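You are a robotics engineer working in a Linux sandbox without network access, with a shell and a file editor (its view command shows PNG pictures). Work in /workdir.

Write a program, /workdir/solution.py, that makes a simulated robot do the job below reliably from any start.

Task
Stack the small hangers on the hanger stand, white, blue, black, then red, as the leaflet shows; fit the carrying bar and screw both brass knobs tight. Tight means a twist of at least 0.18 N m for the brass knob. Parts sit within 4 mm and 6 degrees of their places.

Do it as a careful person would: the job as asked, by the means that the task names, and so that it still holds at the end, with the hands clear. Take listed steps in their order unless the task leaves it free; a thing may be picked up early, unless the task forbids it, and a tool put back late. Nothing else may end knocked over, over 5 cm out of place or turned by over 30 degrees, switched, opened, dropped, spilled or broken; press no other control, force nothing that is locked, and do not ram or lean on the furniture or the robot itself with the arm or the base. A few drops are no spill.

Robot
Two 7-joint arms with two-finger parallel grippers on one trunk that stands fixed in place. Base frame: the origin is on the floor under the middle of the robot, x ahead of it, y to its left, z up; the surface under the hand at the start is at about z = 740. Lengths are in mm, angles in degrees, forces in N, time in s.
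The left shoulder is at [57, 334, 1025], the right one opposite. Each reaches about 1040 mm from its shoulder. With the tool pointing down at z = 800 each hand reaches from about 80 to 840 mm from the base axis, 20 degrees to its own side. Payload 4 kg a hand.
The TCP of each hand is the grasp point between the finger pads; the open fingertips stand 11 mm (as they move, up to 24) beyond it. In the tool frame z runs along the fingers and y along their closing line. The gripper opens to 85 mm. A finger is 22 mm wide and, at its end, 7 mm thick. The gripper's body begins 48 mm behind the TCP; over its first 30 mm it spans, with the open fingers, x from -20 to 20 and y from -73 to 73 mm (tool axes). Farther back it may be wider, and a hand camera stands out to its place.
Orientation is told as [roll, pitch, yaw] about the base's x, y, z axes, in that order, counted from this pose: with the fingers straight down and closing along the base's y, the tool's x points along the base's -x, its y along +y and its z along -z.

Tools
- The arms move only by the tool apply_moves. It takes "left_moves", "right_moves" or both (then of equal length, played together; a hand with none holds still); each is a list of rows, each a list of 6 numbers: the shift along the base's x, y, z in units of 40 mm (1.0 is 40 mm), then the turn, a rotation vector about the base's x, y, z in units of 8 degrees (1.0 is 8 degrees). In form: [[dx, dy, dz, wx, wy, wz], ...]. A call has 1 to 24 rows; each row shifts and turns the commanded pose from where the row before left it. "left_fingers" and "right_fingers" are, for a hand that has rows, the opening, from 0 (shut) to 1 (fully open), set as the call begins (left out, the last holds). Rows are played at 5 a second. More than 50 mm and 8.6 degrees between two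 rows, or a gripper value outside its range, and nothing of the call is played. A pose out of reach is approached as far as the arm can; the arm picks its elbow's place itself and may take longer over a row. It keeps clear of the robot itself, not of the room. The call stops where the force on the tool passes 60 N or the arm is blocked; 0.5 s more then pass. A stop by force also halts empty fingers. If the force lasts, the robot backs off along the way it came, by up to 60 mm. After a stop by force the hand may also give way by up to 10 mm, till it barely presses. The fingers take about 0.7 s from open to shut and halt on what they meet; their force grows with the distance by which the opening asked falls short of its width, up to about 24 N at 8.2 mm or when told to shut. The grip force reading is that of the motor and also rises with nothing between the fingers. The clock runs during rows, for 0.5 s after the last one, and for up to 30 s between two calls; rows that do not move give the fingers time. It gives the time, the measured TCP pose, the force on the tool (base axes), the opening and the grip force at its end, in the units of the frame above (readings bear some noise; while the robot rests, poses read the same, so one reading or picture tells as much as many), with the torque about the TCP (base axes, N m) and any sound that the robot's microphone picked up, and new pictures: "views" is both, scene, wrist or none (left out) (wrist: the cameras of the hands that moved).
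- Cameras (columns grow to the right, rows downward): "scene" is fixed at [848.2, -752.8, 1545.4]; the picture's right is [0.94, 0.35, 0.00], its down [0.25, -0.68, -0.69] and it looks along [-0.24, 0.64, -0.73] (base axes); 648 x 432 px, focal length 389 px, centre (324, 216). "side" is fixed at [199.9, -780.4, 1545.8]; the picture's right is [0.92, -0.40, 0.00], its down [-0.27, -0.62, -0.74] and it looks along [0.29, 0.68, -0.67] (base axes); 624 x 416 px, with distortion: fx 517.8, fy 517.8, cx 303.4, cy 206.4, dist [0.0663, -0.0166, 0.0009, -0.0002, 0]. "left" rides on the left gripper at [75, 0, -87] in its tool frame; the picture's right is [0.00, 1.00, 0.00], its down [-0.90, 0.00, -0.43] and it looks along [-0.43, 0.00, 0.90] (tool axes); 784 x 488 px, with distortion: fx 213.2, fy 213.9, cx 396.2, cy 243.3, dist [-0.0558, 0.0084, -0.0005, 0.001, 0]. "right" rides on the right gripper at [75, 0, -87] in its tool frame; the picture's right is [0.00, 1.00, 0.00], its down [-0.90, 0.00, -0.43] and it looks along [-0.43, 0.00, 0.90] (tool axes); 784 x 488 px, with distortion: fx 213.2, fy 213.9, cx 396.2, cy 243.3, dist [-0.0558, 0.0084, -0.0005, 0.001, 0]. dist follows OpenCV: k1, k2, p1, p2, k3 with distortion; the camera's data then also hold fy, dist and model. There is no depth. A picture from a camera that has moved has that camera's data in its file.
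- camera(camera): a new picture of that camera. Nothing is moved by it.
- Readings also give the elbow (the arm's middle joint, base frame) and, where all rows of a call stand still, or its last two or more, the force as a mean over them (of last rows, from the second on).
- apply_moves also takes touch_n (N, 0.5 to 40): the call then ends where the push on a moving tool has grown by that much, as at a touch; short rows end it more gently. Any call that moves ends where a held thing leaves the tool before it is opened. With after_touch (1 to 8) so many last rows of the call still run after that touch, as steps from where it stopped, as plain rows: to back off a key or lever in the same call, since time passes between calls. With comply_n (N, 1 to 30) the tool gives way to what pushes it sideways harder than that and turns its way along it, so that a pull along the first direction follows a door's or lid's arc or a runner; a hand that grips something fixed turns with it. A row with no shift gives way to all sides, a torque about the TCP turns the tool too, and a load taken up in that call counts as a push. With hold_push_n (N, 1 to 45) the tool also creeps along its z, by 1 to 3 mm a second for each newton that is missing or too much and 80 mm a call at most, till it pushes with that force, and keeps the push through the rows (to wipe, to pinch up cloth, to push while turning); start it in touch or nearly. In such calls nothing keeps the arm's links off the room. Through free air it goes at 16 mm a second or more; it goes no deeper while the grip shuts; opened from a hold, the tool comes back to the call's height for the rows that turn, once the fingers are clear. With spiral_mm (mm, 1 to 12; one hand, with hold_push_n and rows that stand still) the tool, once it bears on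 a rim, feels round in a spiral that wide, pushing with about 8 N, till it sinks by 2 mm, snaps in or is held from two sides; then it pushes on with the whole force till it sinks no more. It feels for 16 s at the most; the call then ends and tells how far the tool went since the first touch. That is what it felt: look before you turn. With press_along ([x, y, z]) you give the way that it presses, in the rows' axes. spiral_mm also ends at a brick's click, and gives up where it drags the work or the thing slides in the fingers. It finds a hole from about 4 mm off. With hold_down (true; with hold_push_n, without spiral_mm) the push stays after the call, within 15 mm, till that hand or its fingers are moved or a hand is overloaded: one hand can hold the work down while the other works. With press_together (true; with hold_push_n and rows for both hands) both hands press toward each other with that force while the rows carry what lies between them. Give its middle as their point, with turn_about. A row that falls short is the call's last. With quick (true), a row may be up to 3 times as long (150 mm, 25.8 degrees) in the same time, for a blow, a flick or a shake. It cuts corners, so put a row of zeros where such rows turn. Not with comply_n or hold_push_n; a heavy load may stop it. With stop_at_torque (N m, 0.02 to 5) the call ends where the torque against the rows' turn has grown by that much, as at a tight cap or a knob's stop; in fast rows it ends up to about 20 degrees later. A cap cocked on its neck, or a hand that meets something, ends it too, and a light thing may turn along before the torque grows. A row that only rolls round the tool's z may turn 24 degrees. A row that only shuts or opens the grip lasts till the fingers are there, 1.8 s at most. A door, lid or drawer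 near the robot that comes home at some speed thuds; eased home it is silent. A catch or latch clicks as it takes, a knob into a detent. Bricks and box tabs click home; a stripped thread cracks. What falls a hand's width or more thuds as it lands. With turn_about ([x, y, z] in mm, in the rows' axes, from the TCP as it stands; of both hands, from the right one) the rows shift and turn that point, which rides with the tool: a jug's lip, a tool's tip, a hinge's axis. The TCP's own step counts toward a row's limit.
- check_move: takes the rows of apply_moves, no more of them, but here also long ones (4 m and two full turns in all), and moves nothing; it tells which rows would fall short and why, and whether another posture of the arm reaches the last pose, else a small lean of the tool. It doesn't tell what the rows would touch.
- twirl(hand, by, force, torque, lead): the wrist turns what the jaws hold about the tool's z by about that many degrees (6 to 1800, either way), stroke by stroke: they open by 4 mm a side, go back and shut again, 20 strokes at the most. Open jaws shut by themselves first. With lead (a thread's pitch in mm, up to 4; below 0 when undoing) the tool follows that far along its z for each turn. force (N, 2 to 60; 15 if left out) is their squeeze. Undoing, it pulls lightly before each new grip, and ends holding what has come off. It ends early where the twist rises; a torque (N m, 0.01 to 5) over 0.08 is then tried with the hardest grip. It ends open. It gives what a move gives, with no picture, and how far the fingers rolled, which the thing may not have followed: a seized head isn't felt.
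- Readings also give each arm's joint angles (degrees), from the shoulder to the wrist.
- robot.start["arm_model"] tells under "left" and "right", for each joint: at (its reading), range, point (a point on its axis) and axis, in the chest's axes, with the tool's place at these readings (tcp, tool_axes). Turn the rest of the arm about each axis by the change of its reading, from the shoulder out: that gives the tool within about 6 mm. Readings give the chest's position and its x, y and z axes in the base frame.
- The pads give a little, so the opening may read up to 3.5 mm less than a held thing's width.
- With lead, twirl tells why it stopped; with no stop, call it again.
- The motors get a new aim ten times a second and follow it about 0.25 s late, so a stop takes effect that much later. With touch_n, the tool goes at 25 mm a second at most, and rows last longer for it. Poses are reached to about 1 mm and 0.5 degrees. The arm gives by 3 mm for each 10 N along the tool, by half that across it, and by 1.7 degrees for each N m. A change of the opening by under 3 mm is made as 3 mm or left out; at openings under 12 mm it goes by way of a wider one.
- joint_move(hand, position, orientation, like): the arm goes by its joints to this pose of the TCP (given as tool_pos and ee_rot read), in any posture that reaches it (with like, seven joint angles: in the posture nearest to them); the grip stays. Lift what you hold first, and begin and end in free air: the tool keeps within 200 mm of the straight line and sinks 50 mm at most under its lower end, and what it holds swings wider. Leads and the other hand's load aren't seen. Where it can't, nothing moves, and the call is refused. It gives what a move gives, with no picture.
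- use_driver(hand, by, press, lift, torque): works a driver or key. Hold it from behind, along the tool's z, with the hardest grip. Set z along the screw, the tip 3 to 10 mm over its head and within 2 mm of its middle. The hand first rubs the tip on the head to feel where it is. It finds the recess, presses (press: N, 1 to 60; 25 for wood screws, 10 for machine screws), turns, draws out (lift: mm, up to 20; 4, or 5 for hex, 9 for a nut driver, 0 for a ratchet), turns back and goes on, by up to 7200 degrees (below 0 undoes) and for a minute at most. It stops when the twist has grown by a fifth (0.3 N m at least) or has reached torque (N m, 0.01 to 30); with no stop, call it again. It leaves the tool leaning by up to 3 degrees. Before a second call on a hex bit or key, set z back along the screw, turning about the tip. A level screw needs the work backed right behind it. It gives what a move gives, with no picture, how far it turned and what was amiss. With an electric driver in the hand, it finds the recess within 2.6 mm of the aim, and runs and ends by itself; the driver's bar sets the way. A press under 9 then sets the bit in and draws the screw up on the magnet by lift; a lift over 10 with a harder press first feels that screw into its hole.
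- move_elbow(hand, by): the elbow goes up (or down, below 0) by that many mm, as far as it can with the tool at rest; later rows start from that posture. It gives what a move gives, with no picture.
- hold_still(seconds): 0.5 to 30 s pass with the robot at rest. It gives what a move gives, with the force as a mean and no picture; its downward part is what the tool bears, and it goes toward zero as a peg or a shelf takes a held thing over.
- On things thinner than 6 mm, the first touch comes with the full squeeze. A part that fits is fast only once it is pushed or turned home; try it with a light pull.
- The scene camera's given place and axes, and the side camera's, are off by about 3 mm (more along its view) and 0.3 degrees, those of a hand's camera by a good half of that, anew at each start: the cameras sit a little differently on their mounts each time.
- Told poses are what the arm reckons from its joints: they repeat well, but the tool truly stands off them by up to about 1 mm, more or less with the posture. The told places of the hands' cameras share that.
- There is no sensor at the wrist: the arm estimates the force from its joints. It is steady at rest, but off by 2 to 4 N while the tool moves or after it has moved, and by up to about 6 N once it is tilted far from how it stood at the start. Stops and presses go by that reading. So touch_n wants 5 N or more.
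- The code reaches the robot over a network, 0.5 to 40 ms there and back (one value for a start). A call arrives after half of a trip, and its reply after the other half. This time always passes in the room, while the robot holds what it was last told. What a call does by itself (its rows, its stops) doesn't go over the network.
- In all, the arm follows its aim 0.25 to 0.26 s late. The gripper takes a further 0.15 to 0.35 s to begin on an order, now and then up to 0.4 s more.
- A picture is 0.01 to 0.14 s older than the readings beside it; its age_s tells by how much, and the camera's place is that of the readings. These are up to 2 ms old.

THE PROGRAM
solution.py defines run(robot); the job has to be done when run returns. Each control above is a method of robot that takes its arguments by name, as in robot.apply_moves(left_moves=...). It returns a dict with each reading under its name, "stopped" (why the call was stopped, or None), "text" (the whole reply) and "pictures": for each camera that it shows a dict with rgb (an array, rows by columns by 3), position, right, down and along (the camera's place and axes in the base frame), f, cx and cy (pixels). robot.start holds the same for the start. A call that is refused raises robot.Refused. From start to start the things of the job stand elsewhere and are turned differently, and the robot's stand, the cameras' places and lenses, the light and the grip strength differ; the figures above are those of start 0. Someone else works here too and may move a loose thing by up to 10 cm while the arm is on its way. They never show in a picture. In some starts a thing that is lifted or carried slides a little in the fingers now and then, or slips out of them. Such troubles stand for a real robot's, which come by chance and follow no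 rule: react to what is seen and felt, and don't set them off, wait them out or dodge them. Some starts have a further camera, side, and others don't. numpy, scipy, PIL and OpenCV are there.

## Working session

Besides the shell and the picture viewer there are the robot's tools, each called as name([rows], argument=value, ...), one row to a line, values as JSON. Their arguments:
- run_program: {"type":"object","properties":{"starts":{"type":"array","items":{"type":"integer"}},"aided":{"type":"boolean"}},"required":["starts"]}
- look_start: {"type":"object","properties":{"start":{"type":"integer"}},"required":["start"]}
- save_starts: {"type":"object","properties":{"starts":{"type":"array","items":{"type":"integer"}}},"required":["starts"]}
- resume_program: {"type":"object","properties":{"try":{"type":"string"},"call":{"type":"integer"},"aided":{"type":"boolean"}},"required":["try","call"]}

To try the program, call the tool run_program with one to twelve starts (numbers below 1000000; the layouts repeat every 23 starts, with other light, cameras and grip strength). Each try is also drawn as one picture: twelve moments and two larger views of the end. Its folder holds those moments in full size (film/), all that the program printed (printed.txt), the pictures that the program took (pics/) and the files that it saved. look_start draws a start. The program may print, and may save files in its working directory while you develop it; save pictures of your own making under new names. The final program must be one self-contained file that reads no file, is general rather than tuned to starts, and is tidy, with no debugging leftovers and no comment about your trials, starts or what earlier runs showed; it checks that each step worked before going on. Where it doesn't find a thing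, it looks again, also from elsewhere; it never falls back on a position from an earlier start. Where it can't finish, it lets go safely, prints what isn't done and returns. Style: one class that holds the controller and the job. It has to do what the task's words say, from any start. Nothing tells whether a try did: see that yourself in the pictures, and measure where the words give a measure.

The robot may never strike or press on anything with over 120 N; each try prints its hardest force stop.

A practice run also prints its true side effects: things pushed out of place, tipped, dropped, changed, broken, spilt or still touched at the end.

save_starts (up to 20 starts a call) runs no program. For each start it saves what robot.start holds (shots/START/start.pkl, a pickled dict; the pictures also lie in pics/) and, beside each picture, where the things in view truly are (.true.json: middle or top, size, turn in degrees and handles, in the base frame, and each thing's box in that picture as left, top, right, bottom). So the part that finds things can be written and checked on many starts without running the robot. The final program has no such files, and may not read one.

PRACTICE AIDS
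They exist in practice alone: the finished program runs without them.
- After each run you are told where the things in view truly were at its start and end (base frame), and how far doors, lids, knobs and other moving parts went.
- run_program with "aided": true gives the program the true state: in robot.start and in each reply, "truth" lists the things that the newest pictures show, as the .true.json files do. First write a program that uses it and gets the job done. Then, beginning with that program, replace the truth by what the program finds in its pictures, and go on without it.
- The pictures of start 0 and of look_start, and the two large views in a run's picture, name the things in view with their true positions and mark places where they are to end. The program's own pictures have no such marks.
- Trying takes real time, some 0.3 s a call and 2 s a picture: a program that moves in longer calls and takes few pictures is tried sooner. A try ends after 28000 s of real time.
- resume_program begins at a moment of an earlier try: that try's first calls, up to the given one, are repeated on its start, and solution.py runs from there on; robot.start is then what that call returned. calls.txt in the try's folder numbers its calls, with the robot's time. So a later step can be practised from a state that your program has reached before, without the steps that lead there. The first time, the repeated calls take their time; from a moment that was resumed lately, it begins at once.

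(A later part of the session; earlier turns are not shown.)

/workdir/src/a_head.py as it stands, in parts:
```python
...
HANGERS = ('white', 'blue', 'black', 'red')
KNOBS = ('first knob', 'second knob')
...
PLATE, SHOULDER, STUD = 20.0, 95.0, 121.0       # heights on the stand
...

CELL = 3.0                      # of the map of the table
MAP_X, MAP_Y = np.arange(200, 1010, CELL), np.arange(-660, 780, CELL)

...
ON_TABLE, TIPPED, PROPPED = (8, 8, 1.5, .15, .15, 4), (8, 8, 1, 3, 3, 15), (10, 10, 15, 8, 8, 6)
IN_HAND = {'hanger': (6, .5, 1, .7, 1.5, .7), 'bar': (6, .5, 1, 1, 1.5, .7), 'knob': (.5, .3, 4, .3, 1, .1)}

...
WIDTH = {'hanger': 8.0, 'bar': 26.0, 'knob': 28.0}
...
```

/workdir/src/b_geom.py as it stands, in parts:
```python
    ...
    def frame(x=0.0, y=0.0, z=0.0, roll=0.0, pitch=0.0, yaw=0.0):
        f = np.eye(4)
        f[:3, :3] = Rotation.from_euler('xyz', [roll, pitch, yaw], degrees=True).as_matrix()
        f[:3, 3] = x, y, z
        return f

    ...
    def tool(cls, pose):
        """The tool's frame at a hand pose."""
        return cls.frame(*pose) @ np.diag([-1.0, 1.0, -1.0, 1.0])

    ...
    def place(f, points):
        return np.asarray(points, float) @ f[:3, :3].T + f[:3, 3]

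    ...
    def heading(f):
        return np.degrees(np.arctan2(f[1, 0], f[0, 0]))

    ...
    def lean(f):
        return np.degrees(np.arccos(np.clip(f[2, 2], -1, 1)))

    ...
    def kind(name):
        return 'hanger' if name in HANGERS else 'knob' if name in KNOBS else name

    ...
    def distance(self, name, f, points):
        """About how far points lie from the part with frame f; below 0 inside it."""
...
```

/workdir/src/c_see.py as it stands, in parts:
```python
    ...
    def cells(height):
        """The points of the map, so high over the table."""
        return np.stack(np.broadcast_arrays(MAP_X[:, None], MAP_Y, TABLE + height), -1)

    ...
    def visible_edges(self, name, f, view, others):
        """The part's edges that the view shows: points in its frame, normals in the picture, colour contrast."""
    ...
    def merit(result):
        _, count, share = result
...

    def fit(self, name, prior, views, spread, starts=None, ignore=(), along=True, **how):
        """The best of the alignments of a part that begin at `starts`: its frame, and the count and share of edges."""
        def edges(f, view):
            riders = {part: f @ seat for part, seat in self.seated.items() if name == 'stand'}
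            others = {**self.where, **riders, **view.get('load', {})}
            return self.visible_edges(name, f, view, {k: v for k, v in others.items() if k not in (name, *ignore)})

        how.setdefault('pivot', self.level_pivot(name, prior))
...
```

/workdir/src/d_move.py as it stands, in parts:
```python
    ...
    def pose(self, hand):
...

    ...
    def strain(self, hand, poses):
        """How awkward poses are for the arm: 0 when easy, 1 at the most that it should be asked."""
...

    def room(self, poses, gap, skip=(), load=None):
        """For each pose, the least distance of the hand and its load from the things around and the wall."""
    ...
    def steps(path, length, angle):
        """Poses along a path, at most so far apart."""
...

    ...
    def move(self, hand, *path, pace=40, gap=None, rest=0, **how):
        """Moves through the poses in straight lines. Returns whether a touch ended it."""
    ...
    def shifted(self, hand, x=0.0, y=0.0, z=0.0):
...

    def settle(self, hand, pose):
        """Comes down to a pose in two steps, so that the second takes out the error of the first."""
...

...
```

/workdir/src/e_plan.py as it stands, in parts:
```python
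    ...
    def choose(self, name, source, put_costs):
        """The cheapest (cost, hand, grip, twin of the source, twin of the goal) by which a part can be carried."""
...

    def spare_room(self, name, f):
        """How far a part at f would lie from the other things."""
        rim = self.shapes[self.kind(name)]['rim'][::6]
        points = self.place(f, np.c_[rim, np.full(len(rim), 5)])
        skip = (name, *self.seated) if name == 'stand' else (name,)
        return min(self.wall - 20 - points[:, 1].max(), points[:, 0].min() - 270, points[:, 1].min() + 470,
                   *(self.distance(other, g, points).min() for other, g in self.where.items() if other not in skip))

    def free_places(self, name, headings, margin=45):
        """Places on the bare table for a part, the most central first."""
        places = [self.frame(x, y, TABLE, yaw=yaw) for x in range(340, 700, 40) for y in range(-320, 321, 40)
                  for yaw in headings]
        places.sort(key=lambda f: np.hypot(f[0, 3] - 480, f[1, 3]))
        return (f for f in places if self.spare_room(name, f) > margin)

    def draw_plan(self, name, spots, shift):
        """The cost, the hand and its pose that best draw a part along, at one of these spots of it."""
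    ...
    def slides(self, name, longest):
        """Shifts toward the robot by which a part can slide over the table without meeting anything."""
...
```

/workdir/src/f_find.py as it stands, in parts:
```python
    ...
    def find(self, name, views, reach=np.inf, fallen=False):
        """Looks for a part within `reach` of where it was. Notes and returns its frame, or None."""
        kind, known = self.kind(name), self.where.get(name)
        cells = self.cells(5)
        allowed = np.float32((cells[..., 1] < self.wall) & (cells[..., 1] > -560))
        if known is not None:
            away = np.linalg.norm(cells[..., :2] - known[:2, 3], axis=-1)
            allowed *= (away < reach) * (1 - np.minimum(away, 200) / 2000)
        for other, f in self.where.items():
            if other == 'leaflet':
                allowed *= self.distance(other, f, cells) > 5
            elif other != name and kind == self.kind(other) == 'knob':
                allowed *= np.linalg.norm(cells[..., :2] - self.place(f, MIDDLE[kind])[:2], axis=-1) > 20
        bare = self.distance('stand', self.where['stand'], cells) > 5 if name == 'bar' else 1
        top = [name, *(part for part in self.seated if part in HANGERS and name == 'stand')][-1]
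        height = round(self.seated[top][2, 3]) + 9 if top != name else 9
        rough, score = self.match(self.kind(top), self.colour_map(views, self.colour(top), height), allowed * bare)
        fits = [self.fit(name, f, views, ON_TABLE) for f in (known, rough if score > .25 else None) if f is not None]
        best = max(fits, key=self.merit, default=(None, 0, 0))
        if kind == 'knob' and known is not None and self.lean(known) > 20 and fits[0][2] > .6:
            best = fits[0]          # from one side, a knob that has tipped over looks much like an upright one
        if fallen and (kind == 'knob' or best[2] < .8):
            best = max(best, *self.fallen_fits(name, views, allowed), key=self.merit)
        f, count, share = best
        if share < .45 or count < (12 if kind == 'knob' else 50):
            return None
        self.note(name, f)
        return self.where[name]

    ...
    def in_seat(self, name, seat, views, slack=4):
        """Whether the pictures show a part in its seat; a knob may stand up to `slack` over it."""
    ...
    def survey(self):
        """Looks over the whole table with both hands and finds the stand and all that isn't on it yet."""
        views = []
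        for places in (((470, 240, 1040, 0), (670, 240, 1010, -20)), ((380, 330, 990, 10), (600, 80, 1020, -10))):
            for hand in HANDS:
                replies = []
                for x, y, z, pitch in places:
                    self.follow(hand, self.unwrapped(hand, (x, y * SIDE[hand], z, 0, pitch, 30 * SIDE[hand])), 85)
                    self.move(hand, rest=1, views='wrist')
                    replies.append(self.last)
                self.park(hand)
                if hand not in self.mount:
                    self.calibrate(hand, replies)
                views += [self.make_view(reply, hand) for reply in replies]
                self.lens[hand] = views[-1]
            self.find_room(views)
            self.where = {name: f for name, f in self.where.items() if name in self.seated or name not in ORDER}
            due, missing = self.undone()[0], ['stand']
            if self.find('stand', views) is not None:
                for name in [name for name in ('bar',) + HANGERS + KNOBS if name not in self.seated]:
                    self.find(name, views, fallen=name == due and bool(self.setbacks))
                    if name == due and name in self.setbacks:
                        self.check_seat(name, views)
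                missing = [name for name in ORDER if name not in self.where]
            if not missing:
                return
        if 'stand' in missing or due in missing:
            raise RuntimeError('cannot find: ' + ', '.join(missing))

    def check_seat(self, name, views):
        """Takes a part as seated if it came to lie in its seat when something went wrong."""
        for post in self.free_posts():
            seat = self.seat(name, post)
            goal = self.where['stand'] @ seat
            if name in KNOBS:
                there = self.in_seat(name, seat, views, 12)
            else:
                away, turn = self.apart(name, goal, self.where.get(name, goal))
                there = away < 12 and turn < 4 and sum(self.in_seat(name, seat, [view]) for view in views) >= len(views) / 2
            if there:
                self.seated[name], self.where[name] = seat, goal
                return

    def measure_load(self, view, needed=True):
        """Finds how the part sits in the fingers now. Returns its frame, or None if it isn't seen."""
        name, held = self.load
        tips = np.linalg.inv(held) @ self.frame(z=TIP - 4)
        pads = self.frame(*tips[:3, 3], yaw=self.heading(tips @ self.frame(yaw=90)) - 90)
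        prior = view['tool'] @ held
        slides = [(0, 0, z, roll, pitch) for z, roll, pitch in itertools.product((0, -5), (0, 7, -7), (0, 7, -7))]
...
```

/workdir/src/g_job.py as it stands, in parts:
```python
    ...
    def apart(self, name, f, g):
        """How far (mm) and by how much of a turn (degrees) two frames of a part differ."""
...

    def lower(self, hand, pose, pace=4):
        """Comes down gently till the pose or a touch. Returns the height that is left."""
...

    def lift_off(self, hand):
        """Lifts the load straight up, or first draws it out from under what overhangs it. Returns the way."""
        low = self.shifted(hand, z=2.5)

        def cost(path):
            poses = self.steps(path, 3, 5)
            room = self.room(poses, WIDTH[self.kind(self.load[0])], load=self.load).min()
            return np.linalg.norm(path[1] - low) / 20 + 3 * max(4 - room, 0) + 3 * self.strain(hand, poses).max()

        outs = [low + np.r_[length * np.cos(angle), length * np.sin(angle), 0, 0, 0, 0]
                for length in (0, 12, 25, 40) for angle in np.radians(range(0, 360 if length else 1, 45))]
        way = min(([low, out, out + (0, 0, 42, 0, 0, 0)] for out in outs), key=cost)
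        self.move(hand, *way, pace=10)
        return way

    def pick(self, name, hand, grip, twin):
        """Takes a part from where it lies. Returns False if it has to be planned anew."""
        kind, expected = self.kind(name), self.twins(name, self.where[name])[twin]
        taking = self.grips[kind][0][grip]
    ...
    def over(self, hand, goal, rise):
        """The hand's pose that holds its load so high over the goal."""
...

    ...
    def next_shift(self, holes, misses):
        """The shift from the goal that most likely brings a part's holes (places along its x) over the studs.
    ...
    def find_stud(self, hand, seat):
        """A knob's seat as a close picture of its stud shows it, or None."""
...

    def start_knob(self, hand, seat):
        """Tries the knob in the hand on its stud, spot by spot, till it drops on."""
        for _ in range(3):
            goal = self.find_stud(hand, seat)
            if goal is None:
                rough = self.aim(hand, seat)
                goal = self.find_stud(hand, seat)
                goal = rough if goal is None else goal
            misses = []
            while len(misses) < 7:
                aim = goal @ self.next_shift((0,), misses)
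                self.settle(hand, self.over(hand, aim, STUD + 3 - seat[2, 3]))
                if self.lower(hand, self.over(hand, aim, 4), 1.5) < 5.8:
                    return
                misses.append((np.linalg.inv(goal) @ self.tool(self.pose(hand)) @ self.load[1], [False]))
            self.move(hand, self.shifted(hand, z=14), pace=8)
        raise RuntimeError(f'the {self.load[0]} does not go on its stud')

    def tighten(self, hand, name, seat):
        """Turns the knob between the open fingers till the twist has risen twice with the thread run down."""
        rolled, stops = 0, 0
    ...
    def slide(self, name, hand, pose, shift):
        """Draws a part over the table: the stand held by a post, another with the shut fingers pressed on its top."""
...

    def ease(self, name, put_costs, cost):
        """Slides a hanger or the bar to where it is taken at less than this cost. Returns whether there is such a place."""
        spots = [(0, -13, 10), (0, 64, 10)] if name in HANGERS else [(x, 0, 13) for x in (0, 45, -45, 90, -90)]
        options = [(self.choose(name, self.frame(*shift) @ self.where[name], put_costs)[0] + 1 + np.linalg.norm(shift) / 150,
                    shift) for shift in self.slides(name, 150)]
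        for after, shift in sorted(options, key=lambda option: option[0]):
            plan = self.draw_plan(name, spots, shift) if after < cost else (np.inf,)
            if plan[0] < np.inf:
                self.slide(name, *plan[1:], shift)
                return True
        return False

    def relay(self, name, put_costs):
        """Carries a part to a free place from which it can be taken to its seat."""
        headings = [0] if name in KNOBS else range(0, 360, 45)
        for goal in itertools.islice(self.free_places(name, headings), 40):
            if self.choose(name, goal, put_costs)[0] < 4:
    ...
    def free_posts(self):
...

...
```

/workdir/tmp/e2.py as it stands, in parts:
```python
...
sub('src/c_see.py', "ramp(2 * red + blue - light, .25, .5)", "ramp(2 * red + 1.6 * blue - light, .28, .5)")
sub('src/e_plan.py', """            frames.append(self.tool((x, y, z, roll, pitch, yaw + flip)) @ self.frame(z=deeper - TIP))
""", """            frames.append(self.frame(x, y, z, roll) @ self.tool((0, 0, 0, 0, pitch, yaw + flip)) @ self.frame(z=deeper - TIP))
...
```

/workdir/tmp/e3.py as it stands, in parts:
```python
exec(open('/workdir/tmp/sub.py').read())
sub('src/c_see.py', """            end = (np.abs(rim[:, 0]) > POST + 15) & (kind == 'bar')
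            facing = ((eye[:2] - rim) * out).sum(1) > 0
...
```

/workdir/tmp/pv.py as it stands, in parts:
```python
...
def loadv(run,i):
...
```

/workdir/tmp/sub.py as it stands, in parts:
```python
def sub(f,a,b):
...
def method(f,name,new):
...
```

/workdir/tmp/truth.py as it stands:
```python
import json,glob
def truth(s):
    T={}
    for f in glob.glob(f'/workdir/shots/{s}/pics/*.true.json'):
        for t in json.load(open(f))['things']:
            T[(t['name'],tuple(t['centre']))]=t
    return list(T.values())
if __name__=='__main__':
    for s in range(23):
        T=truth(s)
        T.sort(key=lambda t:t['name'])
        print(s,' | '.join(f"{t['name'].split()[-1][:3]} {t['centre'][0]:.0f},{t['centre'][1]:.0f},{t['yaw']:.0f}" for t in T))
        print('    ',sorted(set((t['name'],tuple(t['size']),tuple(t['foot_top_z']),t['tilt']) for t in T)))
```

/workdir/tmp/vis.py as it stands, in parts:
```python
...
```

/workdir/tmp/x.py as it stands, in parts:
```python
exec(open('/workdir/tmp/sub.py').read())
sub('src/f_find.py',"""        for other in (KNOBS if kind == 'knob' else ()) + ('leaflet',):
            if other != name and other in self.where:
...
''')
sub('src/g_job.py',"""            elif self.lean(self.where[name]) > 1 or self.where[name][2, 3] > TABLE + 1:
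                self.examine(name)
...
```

```bash
cd /workdir; cp -r src src_bak4; cat > tmp/e1.py <<'EOF'
exec(open('/workdir/tmp/sub.py').read())
sub('src/a_head.py', "'bar': (6, .5, 1, 1, 1.5, .7)", "'bar': (2, .7, 1.5, 3, 3, 1)")
method('src/e_plan.py', 'spare_room', '''
    def spare_room(self, name, f, heights=(5,)):
        """How far a part at f would lie from the other things, at these heights over its underside."""
        points = self.place(f, [(x, y, z) for x, y in self.shapes[self.kind(name)]['rim'][::6] for z in heights])
        skip = (name, *self.seated) if name == 'stand' else (name,)
        return min(self.wall - 20 - points[:, 1].max(), points[:, 0].min() - 270, points[:, 1].min() + 470,
                   *(self.distance(other, g, points).min() for other, g in self.where.items() if other not in skip))
''')
sub('src/e_plan.py', "if self.spare_room(name, f) > margin)", "if self.spare_room(name, f, OVERHEAD) > margin)")
sub('src/a_head.py', "\nCELL = 3.0", "OVERHEAD = (5, 25, 55)          # heights at which a part that is lifted can meet the hangers on the stand\n\nCELL = 3.0")
method('src/g_job.py', 'lift_off', '''
    def lift_off(self, hand):
        """Lifts the load straight up, or first draws it out from under what overhangs it. Returns the way."""
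        low, up = self.shifted(hand, z=2.5), np.array([0, 0, 42, 0, 0, 0])

        def cost(out):
            level, upward = self.steps([low, out], 3, 5), self.steps([out + up / 4, out + 1.8 * up], 4, 5)
            beside, overhead = (self.room(poses, WIDTH[self.kind(self.load[0])], load=self.load).min()
                                for poses in (level, upward))
            return (np.linalg.norm(out - low) / 20 + 3 * max(3 - beside, 0) + max(16 - overhead, 0) ** 2 / 12
                    + 3 * self.strain(hand, np.array([out, out + up])).max())

        out = min((low + np.r_[length * np.cos(angle), length * np.sin(angle), 0, 0, 0, 0]
                   for length in (0, 12, 25, 40, 60, 85, 110) for angle in np.radians(range(0, 360 if length else 1, 30))),
                  key=cost)
        self.move(hand, low, out, out + up, pace=10)
        return low, out
''')
method('src/g_job.py', 'ease', '''
    def ease(self, name, put_costs, cost):
        """Slides a hanger or the bar to where it is taken at less than this cost. Returns whether it can."""
        spots = [(0, -13, 10), (0, 64, 10)] if name in HANGERS else [(x, 0, 13) for x in (0, 45, -45, 90, -90)]
        options = []
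        for shift in self.slides(name, 210):
            f = self.frame(*shift) @ self.where[name]
            covered = max(25 - self.spare_room(name, f, OVERHEAD), 0) / 12
            options.append((self.choose(name, f, put_costs)[0] + 1 + np.linalg.norm(shift) / 150 + covered, shift))
        for after, shift in sorted(options, key=lambda option: option[0]):
            plan = self.draw_plan(name, spots, shift) if after < cost else (np.inf,)
            if plan[0] < np.inf:
                self.slide(name, *plan[1:], shift)
                return True
        return False
''')
method('src/g_job.py', 'start_knob', '''
    def start_knob(self, hand, seat):
        """Tries the knob in the hand on its stud, spot by spot, till it drops on."""
        misses = []
        for _ in range(14):
            held, goal = self.load[1], self.find_stud(hand, seat)
            if goal is None:
                rough = self.aim(hand, seat)
                goal = self.find_stud(hand, seat)
                goal = rough if goal is None else goal
            if len(misses) == 7 or self.apart(self.load[0], held, self.load[1])[0] > 1.5:
                misses = []         # they say little once the knob has slid in the fingers
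            aim = goal @ self.next_shift((0,), misses)
            self.settle(hand, self.over(hand, aim, STUD + 3 - seat[2, 3]))
            if self.lower(hand, self.over(hand, aim, 4), 1.5) < 5.8:
                return
            misses.append((np.linalg.inv(goal) @ self.tool(self.pose(hand)) @ self.load[1], [False]))
            self.move(hand, self.shifted(hand, z=16), pace=8)
        raise RuntimeError(f'the {self.load[0]} does not go on its stud')
''')
sub('src/f_find.py', "allowed = np.float32((cells[..., 1] < self.wall) & (cells[..., 1] > -560))",
    "allowed = np.float32((cells[..., 0] > 240) & (cells[..., 1] < self.wall) & (cells[..., 1] > -560))")
sub('src/f_find.py', """        if kind == 'knob' and known is not None and self.lean(known) > 20 and fits[0][2] > .6:
            best = fits[0]          # from one side, a knob that has tipped over looks much like an upright one
""", """        if known is not None and 1.1 * self.merit(fits[0]) > self.merit(best):
            best = fits[0]
        if kind == 'knob' and known is not None and self.lean(known) > 20 and fits[0][2] > .6:
            best = fits[0]          # from one side, a knob that has tipped over looks much like an upright one
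""")
method('src/f_find.py', 'check_seat', '''
    def check_seat(self, name, views):
        """Takes a part as seated if it came to lie in its seat when something went wrong."""
        for post in self.free_posts():
            seat = self.seat(name, post)
            goal = self.where['stand'] @ seat
            if name in KNOBS:
                there = self.in_seat(name, seat, views, 12)
            else:
                found = self.where.get(name, goal)
                if name == 'bar':       # it may also have stayed on top of one stud or both
                    starts = [goal @ self.frame(z=z, pitch=pitch) for z, pitch in ((0, 0), (13, 6), (13, -6), (26, 0))]
                    found = self.fit(name, goal, views, PROPPED, starts, along=False)[0]
                away, turn = self.apart(name, goal, found)
                votes = [self.in_seat(name, seat, [view]) for view in views]
                there = away < 12 and turn < 4 and np.mean(votes) >= .5
            if there:
                self.seated[name], self.where[name] = seat, goal
                return
''')
sub('src/c_see.py', """            others = {**self.where, **riders, **view.get('load', {})}
            return self.visible_edges(name, f, view, {k: v for k, v in others.items() if k not in (name, *ignore)})
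""", """            things, groups = {**self.where, **riders, **view.get('load', {}), name: f}, []
            for part in (name, 'bar') if 'bar' in riders else (name,):      # the bar hides much of the stand
                others = {other: g for other, g in things.items() if other not in (part, *ignore)}
                points, normals, contrast = self.visible_edges(part, things[part], view, others)
                groups.append((self.place(np.linalg.inv(f) @ things[part], points), normals, contrast))
            return [np.concatenate(column) for column in zip(*groups)]
""")
EOF
python3 tmp/e1.py && ./mk.sh; cat tmp/pv.py tmp/idx.py tmp/pl.sh; ls tmp; grep -n "fit find stand" runs/028_start31/log.txt | tail -20
```

```text
1479 solution.py
# usage: pv.py run id [id..] [--crop] : overlays of pickled views
exec(open('/workdir/tmp/off.py').read())
import pickle
def loadv(run,i):
    d=pickle.load(open(f'/workdir/runs/{run}/v{i:03}.pkl','rb'))
    c=blank(); c.mount[d['hand']]=d['mount']; c.where=d['where']; c.seated=d['seated']; c.load=d['load']; c.wall=700
    v=c.make_view(d['reply'],d['hand'])
    return c,v,d
if __name__=='__main__':
    run=sys.argv[1]; ims=[]
    for i in sys.argv[2:]:
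        c,v,d=loadv(run,int(i))
        im=d['reply']['pictures'][d['hand']]['rgb'][:,:,::-1].copy()
        ims.append(im)
    n=len(ims); 
    if n%2: ims.append(ims[0]*0)
    cv2.imwrite('/workdir/tmp/a.png',np.vstack([np.hstack(ims[i:i+2]) for i in range(0,len(ims),2)]))
import pickle,glob,os
I={}
if os.path.exists('/workdir/tmp/idx.pkl'): I=pickle.load(open('/workdir/tmp/idx.pkl','rb'))
for f in sorted(glob.glob('/workdir/runs/0[2-9]*/v???.pkl')):
    key=(f.split('/')[-2],int(f[-7:-4]))
    if key in I: continue
    try: d=pickle.load(open(f,'rb'))
    except Exception: continue
    if 'reply' not in d or 'seated' not in d: continue
    I[key]=dict(load=d['load'],seated=d['seated'],where=d['where'],call=d.get('call'),hand=d['hand'],truth=d['reply'].get('truth'),pos=d['reply'][d['hand']+'_tool_pos'],gap=d['reply'][d['hand']+'_finger_gap'])
pickle.dump(I,open('/workdir/tmp/idx.pkl','wb')); print(len(I))
#!/bin/bash
cd /workdir; (python3 tmp/plan.py 0 1 2 3 4 5 6 7 8 9 10 11 > tmp/o1.txt 2>&1 &  python3 tmp/plan.py 12 13 14 15 16 17 18 19 20 21 22 > tmp/o2.txt 2>&1; wait); cat tmp/o1.txt tmp/o2.txt | sed -E 's/ +/ /g' | awk -F'|' '{s=$1; sub(/ w.*/,"",s); o=""; for(i=1;i<=NF;i++) if ($i ~ /bar|FAIL|PUT|Err/) o=o "|" $i; print s o}' | cut -c1-230
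a.png
b.png
ba0.pkl
ba12.pkl
base.py
c1.py
c2.py
col.py
dbg.py
e1.py
e2.py
e3.py
idx.pkl
idx.py
inj.py
k1.py
k2.py
k3.py
k4.py
k5.py
k6.py
k7.py
kin.py
kv.pkl
lg.sh
m1.py
m2.py
m3.py
mkres.py
ms.sh
n1.py
n2.py
n3.py
n4.py
o1.txt
o2.txt
off.py
pl.sh
plan.py
pv.py
q1.py
room0.pkl
room1.pkl
room10.pkl
room11.pkl
room12.pkl
room13.pkl
room14.pkl
room15.pkl
room16.pkl
room17.pkl
room18.pkl
room19.pkl
room2.pkl
room20.pkl
room21.pkl
room22.pkl
room3.pkl
room4.pkl
room5.pkl
room6.pkl
room7.pkl
room8.pkl
room9.pkl
s1.pkl
s1.py
s2.py
s3.py
s4.py
s4_0.pkl
s4_1.pkl
s5.py
sheet.py
sheet0.png
sheet1.png
sheet2.png
sheet3.png
sub.py
t1.py
t10.py
t2.py
t3.py
t4.py
t5.py
t6.py
t7.py
t8.py
t9.py
truth.py
v_b0.png
v_b1.png
v_k0.png
v_k1.png
v_p0.png
v_p1.png
v_p2.png
v_p3.png
v_s0.png
v_s1.png
v_s2.png
v_w0.png
v_w1.png
v_w2.png
v_w3.png
v_w4.png
vis.py
x.py
x0.py
303:[163 t299]  fit find stand [34, 35, 36, 37] [581.9  83.2 739.5   0.    0.    4.1] d [-0.8  0.5 -0.5  0.   0.  -0.1] n396 sh0.75 
304:[163 t299]  fit find stand [34, 35, 36, 37] [581.9  83.2 739.5   0.    0.    4.1] d [-2.2 -0.6 -0.5  0.   0.  -1.9] n398 sh0.76 
361:[174 t325]  fit find stand [40] [582.5  82.2 739.4  -0.    0.    3.9] d [ 0.5 -1.  -0.6 -0.   0.  -0.1] n161 sh0.78 
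362:[174 t325]  fit find stand [40] [582.5  82.2 739.5  -0.    0.    3.9] d [-1.6 -1.7 -0.5 -0.   0.   0.9] n161 sh0.78 
418:[205 t386]  fit find stand [46] [582.6  82.6 739.7  -0.   -0.    3.8] d [ 0.3  0.1 -0.3 -0.  -0.  -0.3] n193 sh0.82 
419:[205 t386]  fit find stand [46] [577.   81.6 739.8   0.   -0.    3.7] d [-1.   0.6 -0.2  0.  -0.   0.7] n126 sh0.52 
440:[214 t400]  fit find stand [49] [582.9  82.9 739.6  -0.   -0.    3.9] d [ 0.6  0.6 -0.4 -0.  -0.   0.1] n181 sh0.79 
441:[214 t400]  fit find stand [49] [578.   78.7 740.4   0.    0.    5.4] d [ 0.   0.7  0.4  0.   0.  -0.6] n98 sh0.43 
463:[223 t414]  fit find stand [52] [582.6  82.2 739.7   0.   -0.    4.1] d [-0.  -0.2 -0.3  0.  -0.   0.2] n182 sh0.78 
464:[223 t414]  fit find stand [52] [582.8  79.7 740.    0.    0.    5.6] d [ 2.   1.5 -0.   0.   0.  -0.4] n114 sh0.48 
486:[232 t429]  fit find stand [55] [583.   81.7 739.7  -0.   -0.    3.9] d [ 0.6 -0.3 -0.3 -0.  -0.  -0.2] n169 sh0.78 
487:[232 t429]  fit find stand [55] [581.6  79.2 740.3   0.   -0.    5.5] d [ 0.7  1.1  0.3  0.  -0.  -0.5] n101 sh0.45 
621:[281 t710]  fit find stand [65] [579.1  82.1 740.    0.    0.    2.6] d [-3.5  0.7  0.   0.   0.  -1.5] n71 sh0.94 
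622:[281 t710]  fit find stand [65] [578.8  82.  740.    0.   -0.    2.6] d [ 4.   3.8 -0.   0.  -0.  -0.4] n70 sh0.95 
762:[332 t786]  fit find stand [73] [578.9  86.8 740.   -0.   -0.    2.3] d [ 0.   4.7  0.  -0.  -0.  -0.3] n37 sh0.67 
763:[332 t786]  fit find stand [73] [581.5  85.7 739.9  -0.    0.   -1.4] d [-2.1  7.8 -0.1 -0.   0.  -4.4] n29 sh0.50 
809:[365 t841]  fit find stand [76, 77, 78, 79] [579.9  79.5 741.1   0.    0.    1.4] d [ 0.7 -2.6  1.1  0.   0.  -1.2] n199 sh0.76 
810:[365 t841]  fit find stand [76, 77, 78, 79] [579.9  79.5 741.1  -0.    0.    1.4] d [ 2.   1.4  1.1 -0.   0.  -1.6] n199 sh0.76 
976:[409 t1137]  fit find stand [86] [580.9  78.9 740.2  -0.   -0.    1.9] d [ 1.  -0.6  0.2 -0.  -0.   0.6] n38 sh0.74 
977:[409 t1137]  fit find stand [86] [589.5  79.1 740.2  -0.   -0.    1.9] d [ 2.7  4.   0.2 -0.  -0.  -1.1] n37 sh0.72 
```

```bash
cd /workdir; cat tmp/off.py; cat tmp/plan.py; cat > tmp/u1.py <<'EOF'
exec(open('/workdir/tmp/pv.py').read().split("if __name__")[0])
import pickle,sys
I=pickle.load(open('/workdir/tmp/idx.pkl','rb'))
keys=[k for k,d in I.items() if 'bar' in d['seated'] and k[0].startswith('028')]
print(len(keys))
for run,i in keys:
    c,v,d=loadv(run,i)
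    st=c.where['stand'].copy()
    if c.load: c.measure_load(v,False)
    out=[]
    for dx,dy,dyaw in((0,0,0),(3,-3,1.5)):
        f,n,sh=c.fit('stand',c.frame(dx,dy)@st@c.frame(yaw=dyaw),[v],ON_TABLE)
        e=np.linalg.inv(st)@f
        out.append(f"{e[0,3]:5.1f} {e[1,3]:5.1f} {c.heading(e):4.1f} n{n:3.0f} sh{sh:.2f}")
    print(run,i,'L' if c.load else ' ',' | '.join(out))
EOF
python3 tmp/idx.py; python3 tmp/u1.py > tmp/u1.txt 2>&1; awk 'NR%2==0' tmp/u1.txt | head -70
```

```text
import sys,time; sys.path.insert(0,'/workdir/tmp')
from vis import L
from truth import truth
import glob
exec(''.join(open(f).read() for f in sorted(glob.glob('/workdir/src/[a-y]_*.py'))))
np.set_printoptions(precision=2,suppress=True,linewidth=170)
def blank():
    c=Caddy.__new__(Caddy); c.shapes=c.make_shapes()
    m=np.eye(4); a=np.arcsin(.430); m[:3]=np.c_[[0,1,0],[-np.cos(a),0,-np.sin(a)],[-np.sin(a),0,np.cos(a)],[75.1,0,-87.5]]
    c.mount={'left':m.copy(),'right':m.copy()}; return c
def true_frames(T):
    F={}
    H=sorted([t for t in T if t['name']=='small hanger'],key=lambda t:(t['centre'][1]>0,t['centre'][0]))
    for t,n in zip(H,('white','red','black','blue')): F[n]=Caddy.frame(*t['centre'][:2],740,yaw=t['yaw'])@Caddy.frame(0,-60.5)
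    K=list(KNOBS)
    for t in T:
        f=Caddy.frame(*t['centre'][:2],740,yaw=t['yaw'])
        if t['name']=='hanger stand': F['stand']=f@Caddy.frame(0,-28)
        if t['name']=='carrying bar': F['bar']=f
        if t['name']=='brass knob' and K: F[K.pop(0)]=f
    return F
def asreply(p,h='right'):
    return {'pictures':{h:p},h+'_tool_pos':p['tool'][0],h+'_ee_rot':p['tool'][1],h+'_finger_gap':p['tool'][2]}
def draw(c,view,items,others={},z=1,im=None):
    if im is None:
        im=np.uint8(np.clip(view['rgb']*[170,130,90],0,255))[:,:,::-1].copy(); im[view['free']==0,0]+=60
        im=cv2.resize(im,None,fx=z,fy=z,interpolation=cv2.INTER_CUBIC)
    for n,f in items.items():
        p,nr,co=c.visible_edges(n,f,view,{k:v for k,v in others.items() if k!=n})
        if not len(p): continue
        uv=c.project(view,c.place(f,p)); o,w=c.edge_offsets(view,uv,nr,co,1.5)
        for q,a,b in zip(uv,o,w):
            cv2.circle(im,tuple(np.int32((q+.5)*z)),0 if z<2 else 1,(0,255,0) if b>.5 and abs(a)<1 else (0,0,255),-1)
    return im
def cal(c,s):
    R=[L(f) for f in (f'/workdir/shots/{s}/start.pkl',f'/workdir/runs/012_start{s}/v1.pkl',f'/workdir/runs/012_start{s}/v2.pkl')]
    for h in HANDS: c.calibrate(h,R)
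    return R
def pose(f): return np.r_[f[:3,3],Rotation.from_matrix(f[:3,:3]).as_euler('xyz',degrees=True)]
# planning-only simulation on true layouts
exec(open('/workdir/tmp/off.py').read())
import pickle,os
class R: pass
class Sim(Caddy):
    def slide(s,name,hand,pose,shift):
        s.o.append(f'SLIDE {name} {hand[0]} {pose.round()} by {shift[:2].round()}'); s.note(name,s.frame(*shift)@s.where[name])
    def pick(s,name,hand,grip,twin):
        g=s.poses_of(s.grips[s.kind(name)][0][grip]@s.frame(z=TIP))[0]
        s.o.append(f'{name[:3]} {s.lc:.1f} {hand[0]} {g[0]:.0f},{g[1]:.0f} r{g[3]:.0f} p{g[4]:.0f} y{g[5]:.0f}'); s.load=(name,None); del s.where[name]; return True
    def choose(s,*a):
        r=super().choose(*a); s.lc=r[0]; return r
    def put_down(s,hand,goal): s.o.append(f'PUT {goal[:2,3]}'); s.note(s.load[0],goal); s.load=None
    def mount_flat(s,hand,seat): s.where[s.load[0]]=s.where['stand']@seat; s.seated[s.load[0]]=seat; s.load=None
    mount_knob=mount_flat
for s in map(int,sys.argv[1:]):
    r=R(); r.start=L(f'shots/{s}/start.pkl'); c=Sim(r); t0=time.time(); c.o=[]
    fn=f'tmp/room{s}.pkl'
    if not os.path.exists(fn):
        Rs=cal(c,s); V=[c.make_view(x,h) for x in Rs[1:] for h in HANDS]; c.find_room(V)
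        pickle.dump((c.mount,{k:v for k,v in V[0].items() if k in('f','fy','cx','cy','dist','free')},c.wall,c.where),open(fn,'wb'))
    c.mount,lens,c.wall,c.where=pickle.load(open(fn,'rb'))
    for h in HANDS:
        c.lens[h]=lens
    c.where.update(true_frames(truth(s)))
    try:
        for n in HANGERS+('bar',)+KNOBS: c.install(n)
    except RuntimeError as e: c.o.append('FAIL '+str(e))
    print(s,'w%.0f'%c.wall,' | '.join(c.o),f'{time.time()-t0:.0f}s',flush=True)
3862
028_start23 74     1.8  -0.1 -0.5 n 88 sh0.64 |  -3.7   2.9  0.4 n 78 sh0.45
028_start23 76    -1.3  -1.3  0.3 n 57 sh0.83 |  -1.7  -1.5  0.5 n 55 sh0.82
028_start23 78 L   0.2  -1.4  0.8 n 20 sh0.94 |   0.1  -1.2  0.7 n 20 sh0.95
028_start23 80     1.4   0.0 -0.3 n223 sh0.75 |   1.3   0.0 -0.3 n224 sh0.75
028_start23 82     0.1   0.2 -0.2 n 88 sh0.60 |   0.3  -0.2 -0.4 n 91 sh0.62
028_start23 84    -0.7  -2.2 -0.1 n 59 sh0.82 |  -1.3  -4.3  5.7 n 10 sh0.24
028_start23 86 L  -0.9  -1.8  0.1 n 62 sh0.78 |  -4.1  -1.4  1.1 n 39 sh0.56
028_start23 88     0.2  -2.4  0.6 n 17 sh0.83 |  -3.7  -0.4  0.9 n 16 sh0.78
028_start23 90 L  -0.5  -0.8 -0.1 n155 sh0.86 |  -0.5  -0.8 -0.1 n154 sh0.86
028_start24 39     1.1  -2.2 -0.5 n219 sh0.86 |  -3.8  -2.1 -0.5 n196 sh0.77
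028_start24 41 L   0.3  -1.0 -0.1 n153 sh0.68 |  -1.9  -0.7  3.4 n 60 sh0.27
028_start24 43    -0.6   2.3 -1.2 n 46 sh0.97 |  -0.7   2.7 -1.1 n 44 sh0.97
028_start24 45 L  -1.2   0.7 -0.4 n145 sh0.80 |  -1.2   0.7 -0.4 n146 sh0.80
028_start25 39     2.9   2.8 -3.0 n 13 sh0.55 |   3.1   3.3  0.1 n 22 sh0.97
028_start25 41 L  -1.5   1.0  0.2 n210 sh0.92 |  -1.5   1.0  0.2 n210 sh0.92
028_start25 43     0.8   1.2  0.1 n127 sh0.93 |   1.0  -1.7  0.2 n 74 sh0.52
028_start25 45 L   0.1   0.9  0.2 n 31 sh0.93 |   0.1   0.9  0.2 n 31 sh0.93
028_start25 47    -0.4  -1.2 -0.1 n231 sh0.80 |   3.0  -0.6 -0.1 n222 sh0.79
028_start26 73    -0.6   2.4 -0.2 n 10 sh0.89 |   2.2   2.1  1.5 n  6 sh0.42
028_start26 75    -1.8   3.6 -0.0 n181 sh0.91 |   4.6   3.3  0.1 n155 sh0.79
028_start26 77 L  -0.5  -0.8 -0.0 n181 sh0.80 |  -0.3  -1.1  0.6 n160 sh0.71
028_start26 79     1.9   0.4 -0.4 n167 sh0.77 |  -2.9   0.6 -0.4 n147 sh0.69
028_start26 81    -4.1   2.0 -0.2 n171 sh0.73 |   2.0   2.1 -0.1 n155 sh0.66
028_start26 83 L   1.3   1.4 -0.3 n127 sh0.76 |   1.4   1.4 -0.3 n128 sh0.76
028_start26 85     3.8  -0.9 -0.5 n171 sh0.86 |   3.9  -0.9 -0.5 n171 sh0.86
028_start27 47     0.1   5.2  0.6 n147 sh0.93 |   3.3   5.3  0.6 n150 sh0.94
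028_start27 49    -1.7   5.4 -1.1 n167 sh0.64 |   0.2   2.8 -0.2 n113 sh0.46
028_start27 51 L  -1.0   1.1 -0.6 n185 sh0.82 |  -0.4   0.8 -0.4 n189 sh0.84
028_start27 53     2.8   1.4 -0.6 n 81 sh0.86 |   0.4   1.8 -0.3 n 73 sh0.77
028_start27 55    -4.6   3.1 -0.5 n132 sh0.89 |  -4.5   3.1 -0.5 n130 sh0.88
028_start27 57 L   2.4   2.0  0.4 n119 sh0.77 |   2.4   1.9  0.5 n121 sh0.78
028_start27 59     1.1   0.1 -0.8 n205 sh0.88 |   1.1   0.1 -0.8 n203 sh0.87
028_start28 42 L  -0.1   0.8 -0.3 n316 sh0.76 |   2.3   1.2 -0.2 n294 sh0.71
028_start28 44     1.3   0.4 -0.9 n250 sh0.88 |   1.4   0.4 -0.9 n250 sh0.88
028_start28 46 L  -4.1   0.2 -0.1 n 62 sh0.91 |  -4.0   0.4 -0.1 n 63 sh0.92
028_start28 48    -1.7   0.8 -0.7 n 78 sh0.75 |  -1.7   0.9 -0.7 n 77 sh0.75
028_start29 42 L   0.0   0.0 -0.0 n  0 sh0.00 |   3.1   2.9  1.5 n  0 sh0.00
028_start29 44     0.7  -0.4 -0.6 n183 sh0.70 |   1.0  -0.4 -0.7 n182 sh0.70
028_start29 46 L   0.0   0.0 -0.0 n  0 sh0.00 |   3.1   2.9  1.5 n  0 sh0.00
028_start29 48    -0.2   0.2 -0.2 n207 sh0.82 |  -0.2   0.2 -0.2 n205 sh0.81
028_start29 50    -2.0  -1.0  1.2 n 51 sh0.68 |   2.0   1.1  3.3 n 27 sh0.28
028_start29 52    -1.8   1.3 -0.0 n 63 sh0.99 |  -1.9   1.3  0.0 n 63 sh0.99
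028_start29 54    -2.7   2.4 -0.1 n214 sh0.78 |   3.8  -0.7  1.1 n105 sh0.37
028_start29 56 L  -1.3   0.6 -0.4 n179 sh0.77 |  -1.3   0.7 -0.4 n180 sh0.78
028_start29 58     0.5  -0.2  0.8 n 45 sh0.71 |   0.1   3.2 -1.0 n 49 sh0.75
028_start29 60    -1.7   1.8  0.8 n101 sh0.84 |   0.5   1.2  1.0 n 87 sh0.72
028_start29 62 L  -0.9   0.0  0.1 n285 sh0.79 |   7.4  -1.8  1.3 n228 sh0.61
028_start29 64    -1.4  -0.5  0.1 n228 sh0.59 |  -1.4  -0.5  0.1 n228 sh0.59
028_start29 66     0.5   1.6 -0.4 n 82 sh0.73 |   0.5   1.5 -0.3 n 85 sh0.75
028_start29 68    -7.0   2.8  0.2 n172 sh0.78 |  -6.9   2.7  0.2 n171 sh0.78
028_start29 70 L  -1.1  -0.5 -0.2 n176 sh0.78 |  -1.1  -1.5  1.9 n 88 sh0.39
028_start31 59    -1.5   4.1  0.0 n290 sh0.66 |   1.0  -1.2  1.5 n110 sh0.25
028_start31 61    -0.5   3.1  0.0 n 24 sh0.59 |  -0.5   3.3  0.1 n 23 sh0.57
028_start31 63 L  -3.2   4.0  0.4 n 88 sh0.80 |  -2.8   3.8  0.4 n 88 sh0.81
028_start31 65    -3.6   0.8 -1.5 n264 sh0.80 |  -3.3  -0.7 -0.5 n130 sh0.38
028_start31 67     0.0   0.0  0.0 n  0 sh0.00 |   2.9  -3.1  1.5 n  0 sh0.00
028_start31 69     1.2   1.0 -0.7 n 62 sh0.70 |   1.2  -2.5  0.4 n 31 sh0.36
028_start31 71 L   0.2  -0.4 -0.1 n206 sh0.81 |   0.5  -0.4 -0.1 n203 sh0.79
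028_start31 73 L   0.9  -2.7 -1.0 n200 sh0.81 |   0.9  -2.7 -1.0 n202 sh0.82
028_start31 75     0.6  -0.4 -0.9 n161 sh0.77 |   3.8  -0.4 -0.8 n184 sh0.88
028_start31 77     0.0  -1.8 -1.0 n147 sh0.83 |   0.1  -1.8 -1.0 n148 sh0.84
028_start31 79     0.5  -2.0 -0.4 n 15 sh0.97 |   0.6  -4.3  0.7 n 15 sh0.91
028_start31 81    -3.6   0.1 -0.0 n 78 sh1.00 |  -3.5   0.2 -0.0 n 78 sh1.00
028_start31 83     1.2   0.8  0.6 n126 sh0.92 |   1.2   0.8  0.6 n126 sh0.92
028_start31 85 L   0.4  -0.8  0.1 n200 sh0.79 |   0.7  -0.9  0.1 n200 sh0.79
028_start32 44     2.1  -0.0  0.0 n221 sh0.87 |   2.3  -0.0  0.0 n221 sh0.87
028_start32 46    -1.3   0.3  0.1 n232 sh0.63 |   2.9  -0.1  0.4 n148 sh0.41
028_start32 48 L   1.0   2.0 -0.5 n210 sh0.85 |   0.9   2.0 -0.5 n208 sh0.85
028_start32 50     1.1  -0.3 -0.7 n226 sh0.90 |   1.2  -0.3 -0.7 n227 sh0.91
028_start32 52    -0.9   2.6  0.5 n132 sh0.93 |  -0.8   2.6  0.5 n131 sh0.92
```

```bash
cd /workdir; nproc; time tmp/pl.sh
```

```text
2
Traceback (most recent call last):
 File "/workdir/tmp/plan.py", line 17, in <module>
 r=R(); r.start=L(f'shots/{s}/start.pkl'); c=Sim(r); t0=time.time(); c.o=[]
 ~~~^^^
 File "<string>", line 70, in __init__
AttributeError: 'R' object has no attribute 'Refused'|AttributeError: 'R' object has no attribute 'Refused'
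Traceback (most recent call last):
 File "/workdir/tmp/plan.py", line 17, in <module>
 r=R(); r.start=L(f'shots/{s}/start.pkl'); c=Sim(r); t0=time.time(); c.o=[]
 ~~~^^^
 File "<string>", line 70, in __init__
AttributeError: 'R' object has no attribute 'Refused'|AttributeError: 'R' object has no attribute 'Refused'
real	0m0.564s
user	0m0.961s
sys	0m0.103s
```

```bash
cd /workdir; sed -i 's/^class R: pass/class R: Refused=KeyError/' tmp/plan.py; cat > tmp/u1.py <<'EOF'
exec(open('/workdir/tmp/pv.py').read().split("if __name__")[0])
import pickle,sys,re,glob
I=pickle.load(open('/workdir/tmp/idx.pkl','rb'))
for lg in sorted(glob.glob('/workdir/runs/028_*/log.txt')):
    run=lg.split('/')[-2]; done=set()
    for l in open(lg):
        m=re.search(r'fit find stand \[(\d+)\] .* d (\[.*\]) (n\d+ sh\S+)',l)
        if not m or m[1] in done: continue
        i=int(m[1]); done.add(m[1])
        if 'bar' not in I[run,i]['seated']: continue
        c,v,d=loadv(run,i)
        st=c.where['stand'].copy()
        if c.load: c.measure_load(v,False)
        f,n,sh=c.fit('stand',st,[v],ON_TABLE)
        e=np.linalg.inv(st)@f
        print(run,i,'L' if c.load else ' ',f"{e[0,3]:5.1f} {e[1,3]:5.1f} {c.heading(e):4.1f} n{n:3.0f} sh{sh:.2f}",' old',m[2],m[3])
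EOF
python3 tmp/u1.py; tmp/pl.sh
```

```text
028_start23 80     1.4   0.0 -0.3 n223 sh0.75  old [ 1.5  0.2 -0.8 -0.  -0.  -0.4] n80 sh0.77
028_start23 91    -1.8  -2.1 -0.6 n 98 sh0.81  old [ 3.  -0.1  0.   0.   0.  -0.9] n29 sh0.73
028_start24 42     0.4  -0.4 -0.3 n250 sh0.76  old [ 1.  -1.1 -1.1 -0.  -0.  -0.3] n94 sh0.86
028_start24 46    -1.8   0.8 -0.9 n140 sh0.92  old [ 2.6  1.1  0.2  0.   0.  -0.7] n33 sh0.68
028_start25 42     0.4   1.7  0.8 n115 sh0.89  old [ 0.2  1.5  0.1  0.  -0.   0.6] n57 sh0.97
028_start25 47    -0.4  -1.2 -0.1 n231 sh0.80  old [ 0.4 -2.2 -0.3 -0.  -0.  -0.3] n44 sh0.68
028_start26 78     0.5  -0.3  0.3 n102 sh0.74  old [-0.5 -0.1  0.1  0.  -0.   0.4] n63 sh0.97
028_start26 85     3.8  -0.9 -0.5 n171 sh0.86  old [ 1.3 -1.4 -0.2 -0.   0.  -0.4] n80 sh0.96
028_start27 52    -0.4   0.8 -0.1 n326 sh0.85  old [-0.5  0.2 -0.5  0.   0.   0.1] n88 sh0.73
028_start27 59     1.1   0.1 -0.8 n205 sh0.88  old [ 1.  -0.6  0.  -0.  -0.  -0.8] n43 sh0.87
028_start28 44     1.3   0.4 -0.9 n250 sh0.88  old [ 1.5  0.8 -0.1 -0.   0.  -0.5] n69 sh0.99
028_start28 48    -1.7   0.8 -0.7 n 78 sh0.75  old [-1.6  1.2 -0.2 -0.   0.  -0.2] n56 sh0.96
028_start29 44     0.7  -0.4 -0.6 n183 sh0.70  old [ 1.5 -0.2 -0.  -0.  -0.  -0.6] n69 sh0.97
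028_start29 71     1.5  -0.4  1.3 n109 sh0.83  old [ 1.4 -0.3  0.1  0.  -0.   1.6] n44 sh0.96
028_start31 65    -3.6   0.8 -1.5 n264 sh0.80  old [-3.5  0.7  0.   0.   0.  -1.5] n71 sh0.94
028_start31 73 L   0.9  -2.7 -1.0 n200 sh0.81  old [ 0.   4.7  0.  -0.  -0.  -0.3] n37 sh0.67
028_start31 86    -2.1  -0.9  0.7 n 65 sh0.64  old [ 1.  -0.6  0.2 -0.  -0.   0.6] n38 sh0.74
028_start32 50     1.1  -0.3 -0.7 n226 sh0.90  old [ 0.6 -0.4 -0.  -0.   0.  -0.6] n72 sh0.98
028_start32 57     0.4  -0.0 -0.4 n 92 sh0.83  old [ 0.2  0.2 -0.1 -0.  -0.  -0.1] n56 sh0.94
028_start33 42     1.3   1.2 -0.2 n234 sh0.93  old [-0.7  0.8 -0.3 -0.   0.  -0.3] n77 sh0.99
028_start33 50     0.2  -0.9  0.1 n104 sh0.87  old [ 0.1 -1.3  0.1 -0.  -0.   0.2] n46 sh0.93
028_start34 50     0.0   2.0 -0.7 n318 sh0.86  old [-0.7  1.8  0.2  0.   0.  -0.8] n77 sh0.92
028_start34 57     1.6  -1.5  0.1 n227 sh0.81  old [ 0.5 -3.3 -0.1 -0.  -0.  -0.3] n57 sh0.72
0| bar 2.4 r 0,0 r11 p20 y4 | PUT [420. 0.] 
1| bar 1.3 l 0,0 r-5 p20 y-2 
2| bar 1.1 l -25,0 r5 p-10 y-1 
3| PUT [460. 0.] | bar 2.6 l 0,0 r-11 p20 y-4 
4| bar 3.5 r -35,0 r-11 p-28 y5 
5| bar 1.8 r -45,0 r5 p20 y2 
6| SLIDE bar l [818. 162. 779. 0. -30. -60.] by [ 0. 90.] | bar 2.8 l 0,0 r-11 p20 y-4 
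7| PUT [460. 0.] | SLIDE bar l [861. 119. 779. -0. -30. -45.] by [-112. 160.] | bar 0.6 l 0,0 r0 p20 y0 
8| bar 3.9 l -45,0 r10 p-10 y-2 
9| bar 0.8 l 0,0 r0 p20 y0 | PUT [460. 0.] 
10| bar 3.5 r -55,0 r-6 p-28 y3 | PUT [460. -40.] 
11| bar 2.3 r -55,0 r-6 p-28 y3 
12| PUT [460. 0.] | SLIDE bar r [ 810. -67. 779. 0. -30. -300.] by [-52. -74.] | bar 2.6 r -55,0 r0 p-28 y0 
13| bar 3.1 l -25,0 r10 p-10 y-2 
14| bar 0.9 l 0,0 r-5 p20 y-2 
15| bar 2.3 l -45,0 r6 p-28 y-3 
16| bar 1.1 r -35,0 r-5 p-10 y1 
17| SLIDE bar l [851. 38. 778. 0. -40. -60.] by [-86. 123.] | bar 0.9 l 0,0 r-5 p20 y-2 | PUT [460. 0.] 
18| bar 2.3 r -25,0 r-10 p-10 y2 | PUT [460. 0.] 
19| bar 1.2 l -35,0 r5 p-10 y-1 
20| bar 1.6 l -25,0 r-5 p20 y-2 
21| SLIDE bar r [ 794. -91. 779. 0. -30. -300.] by [ -0. -150.] | bar 1.5 r 0,0 r6 p28 y3 
22| bar 1.8 r 0,0 r6 p28 y3 
```

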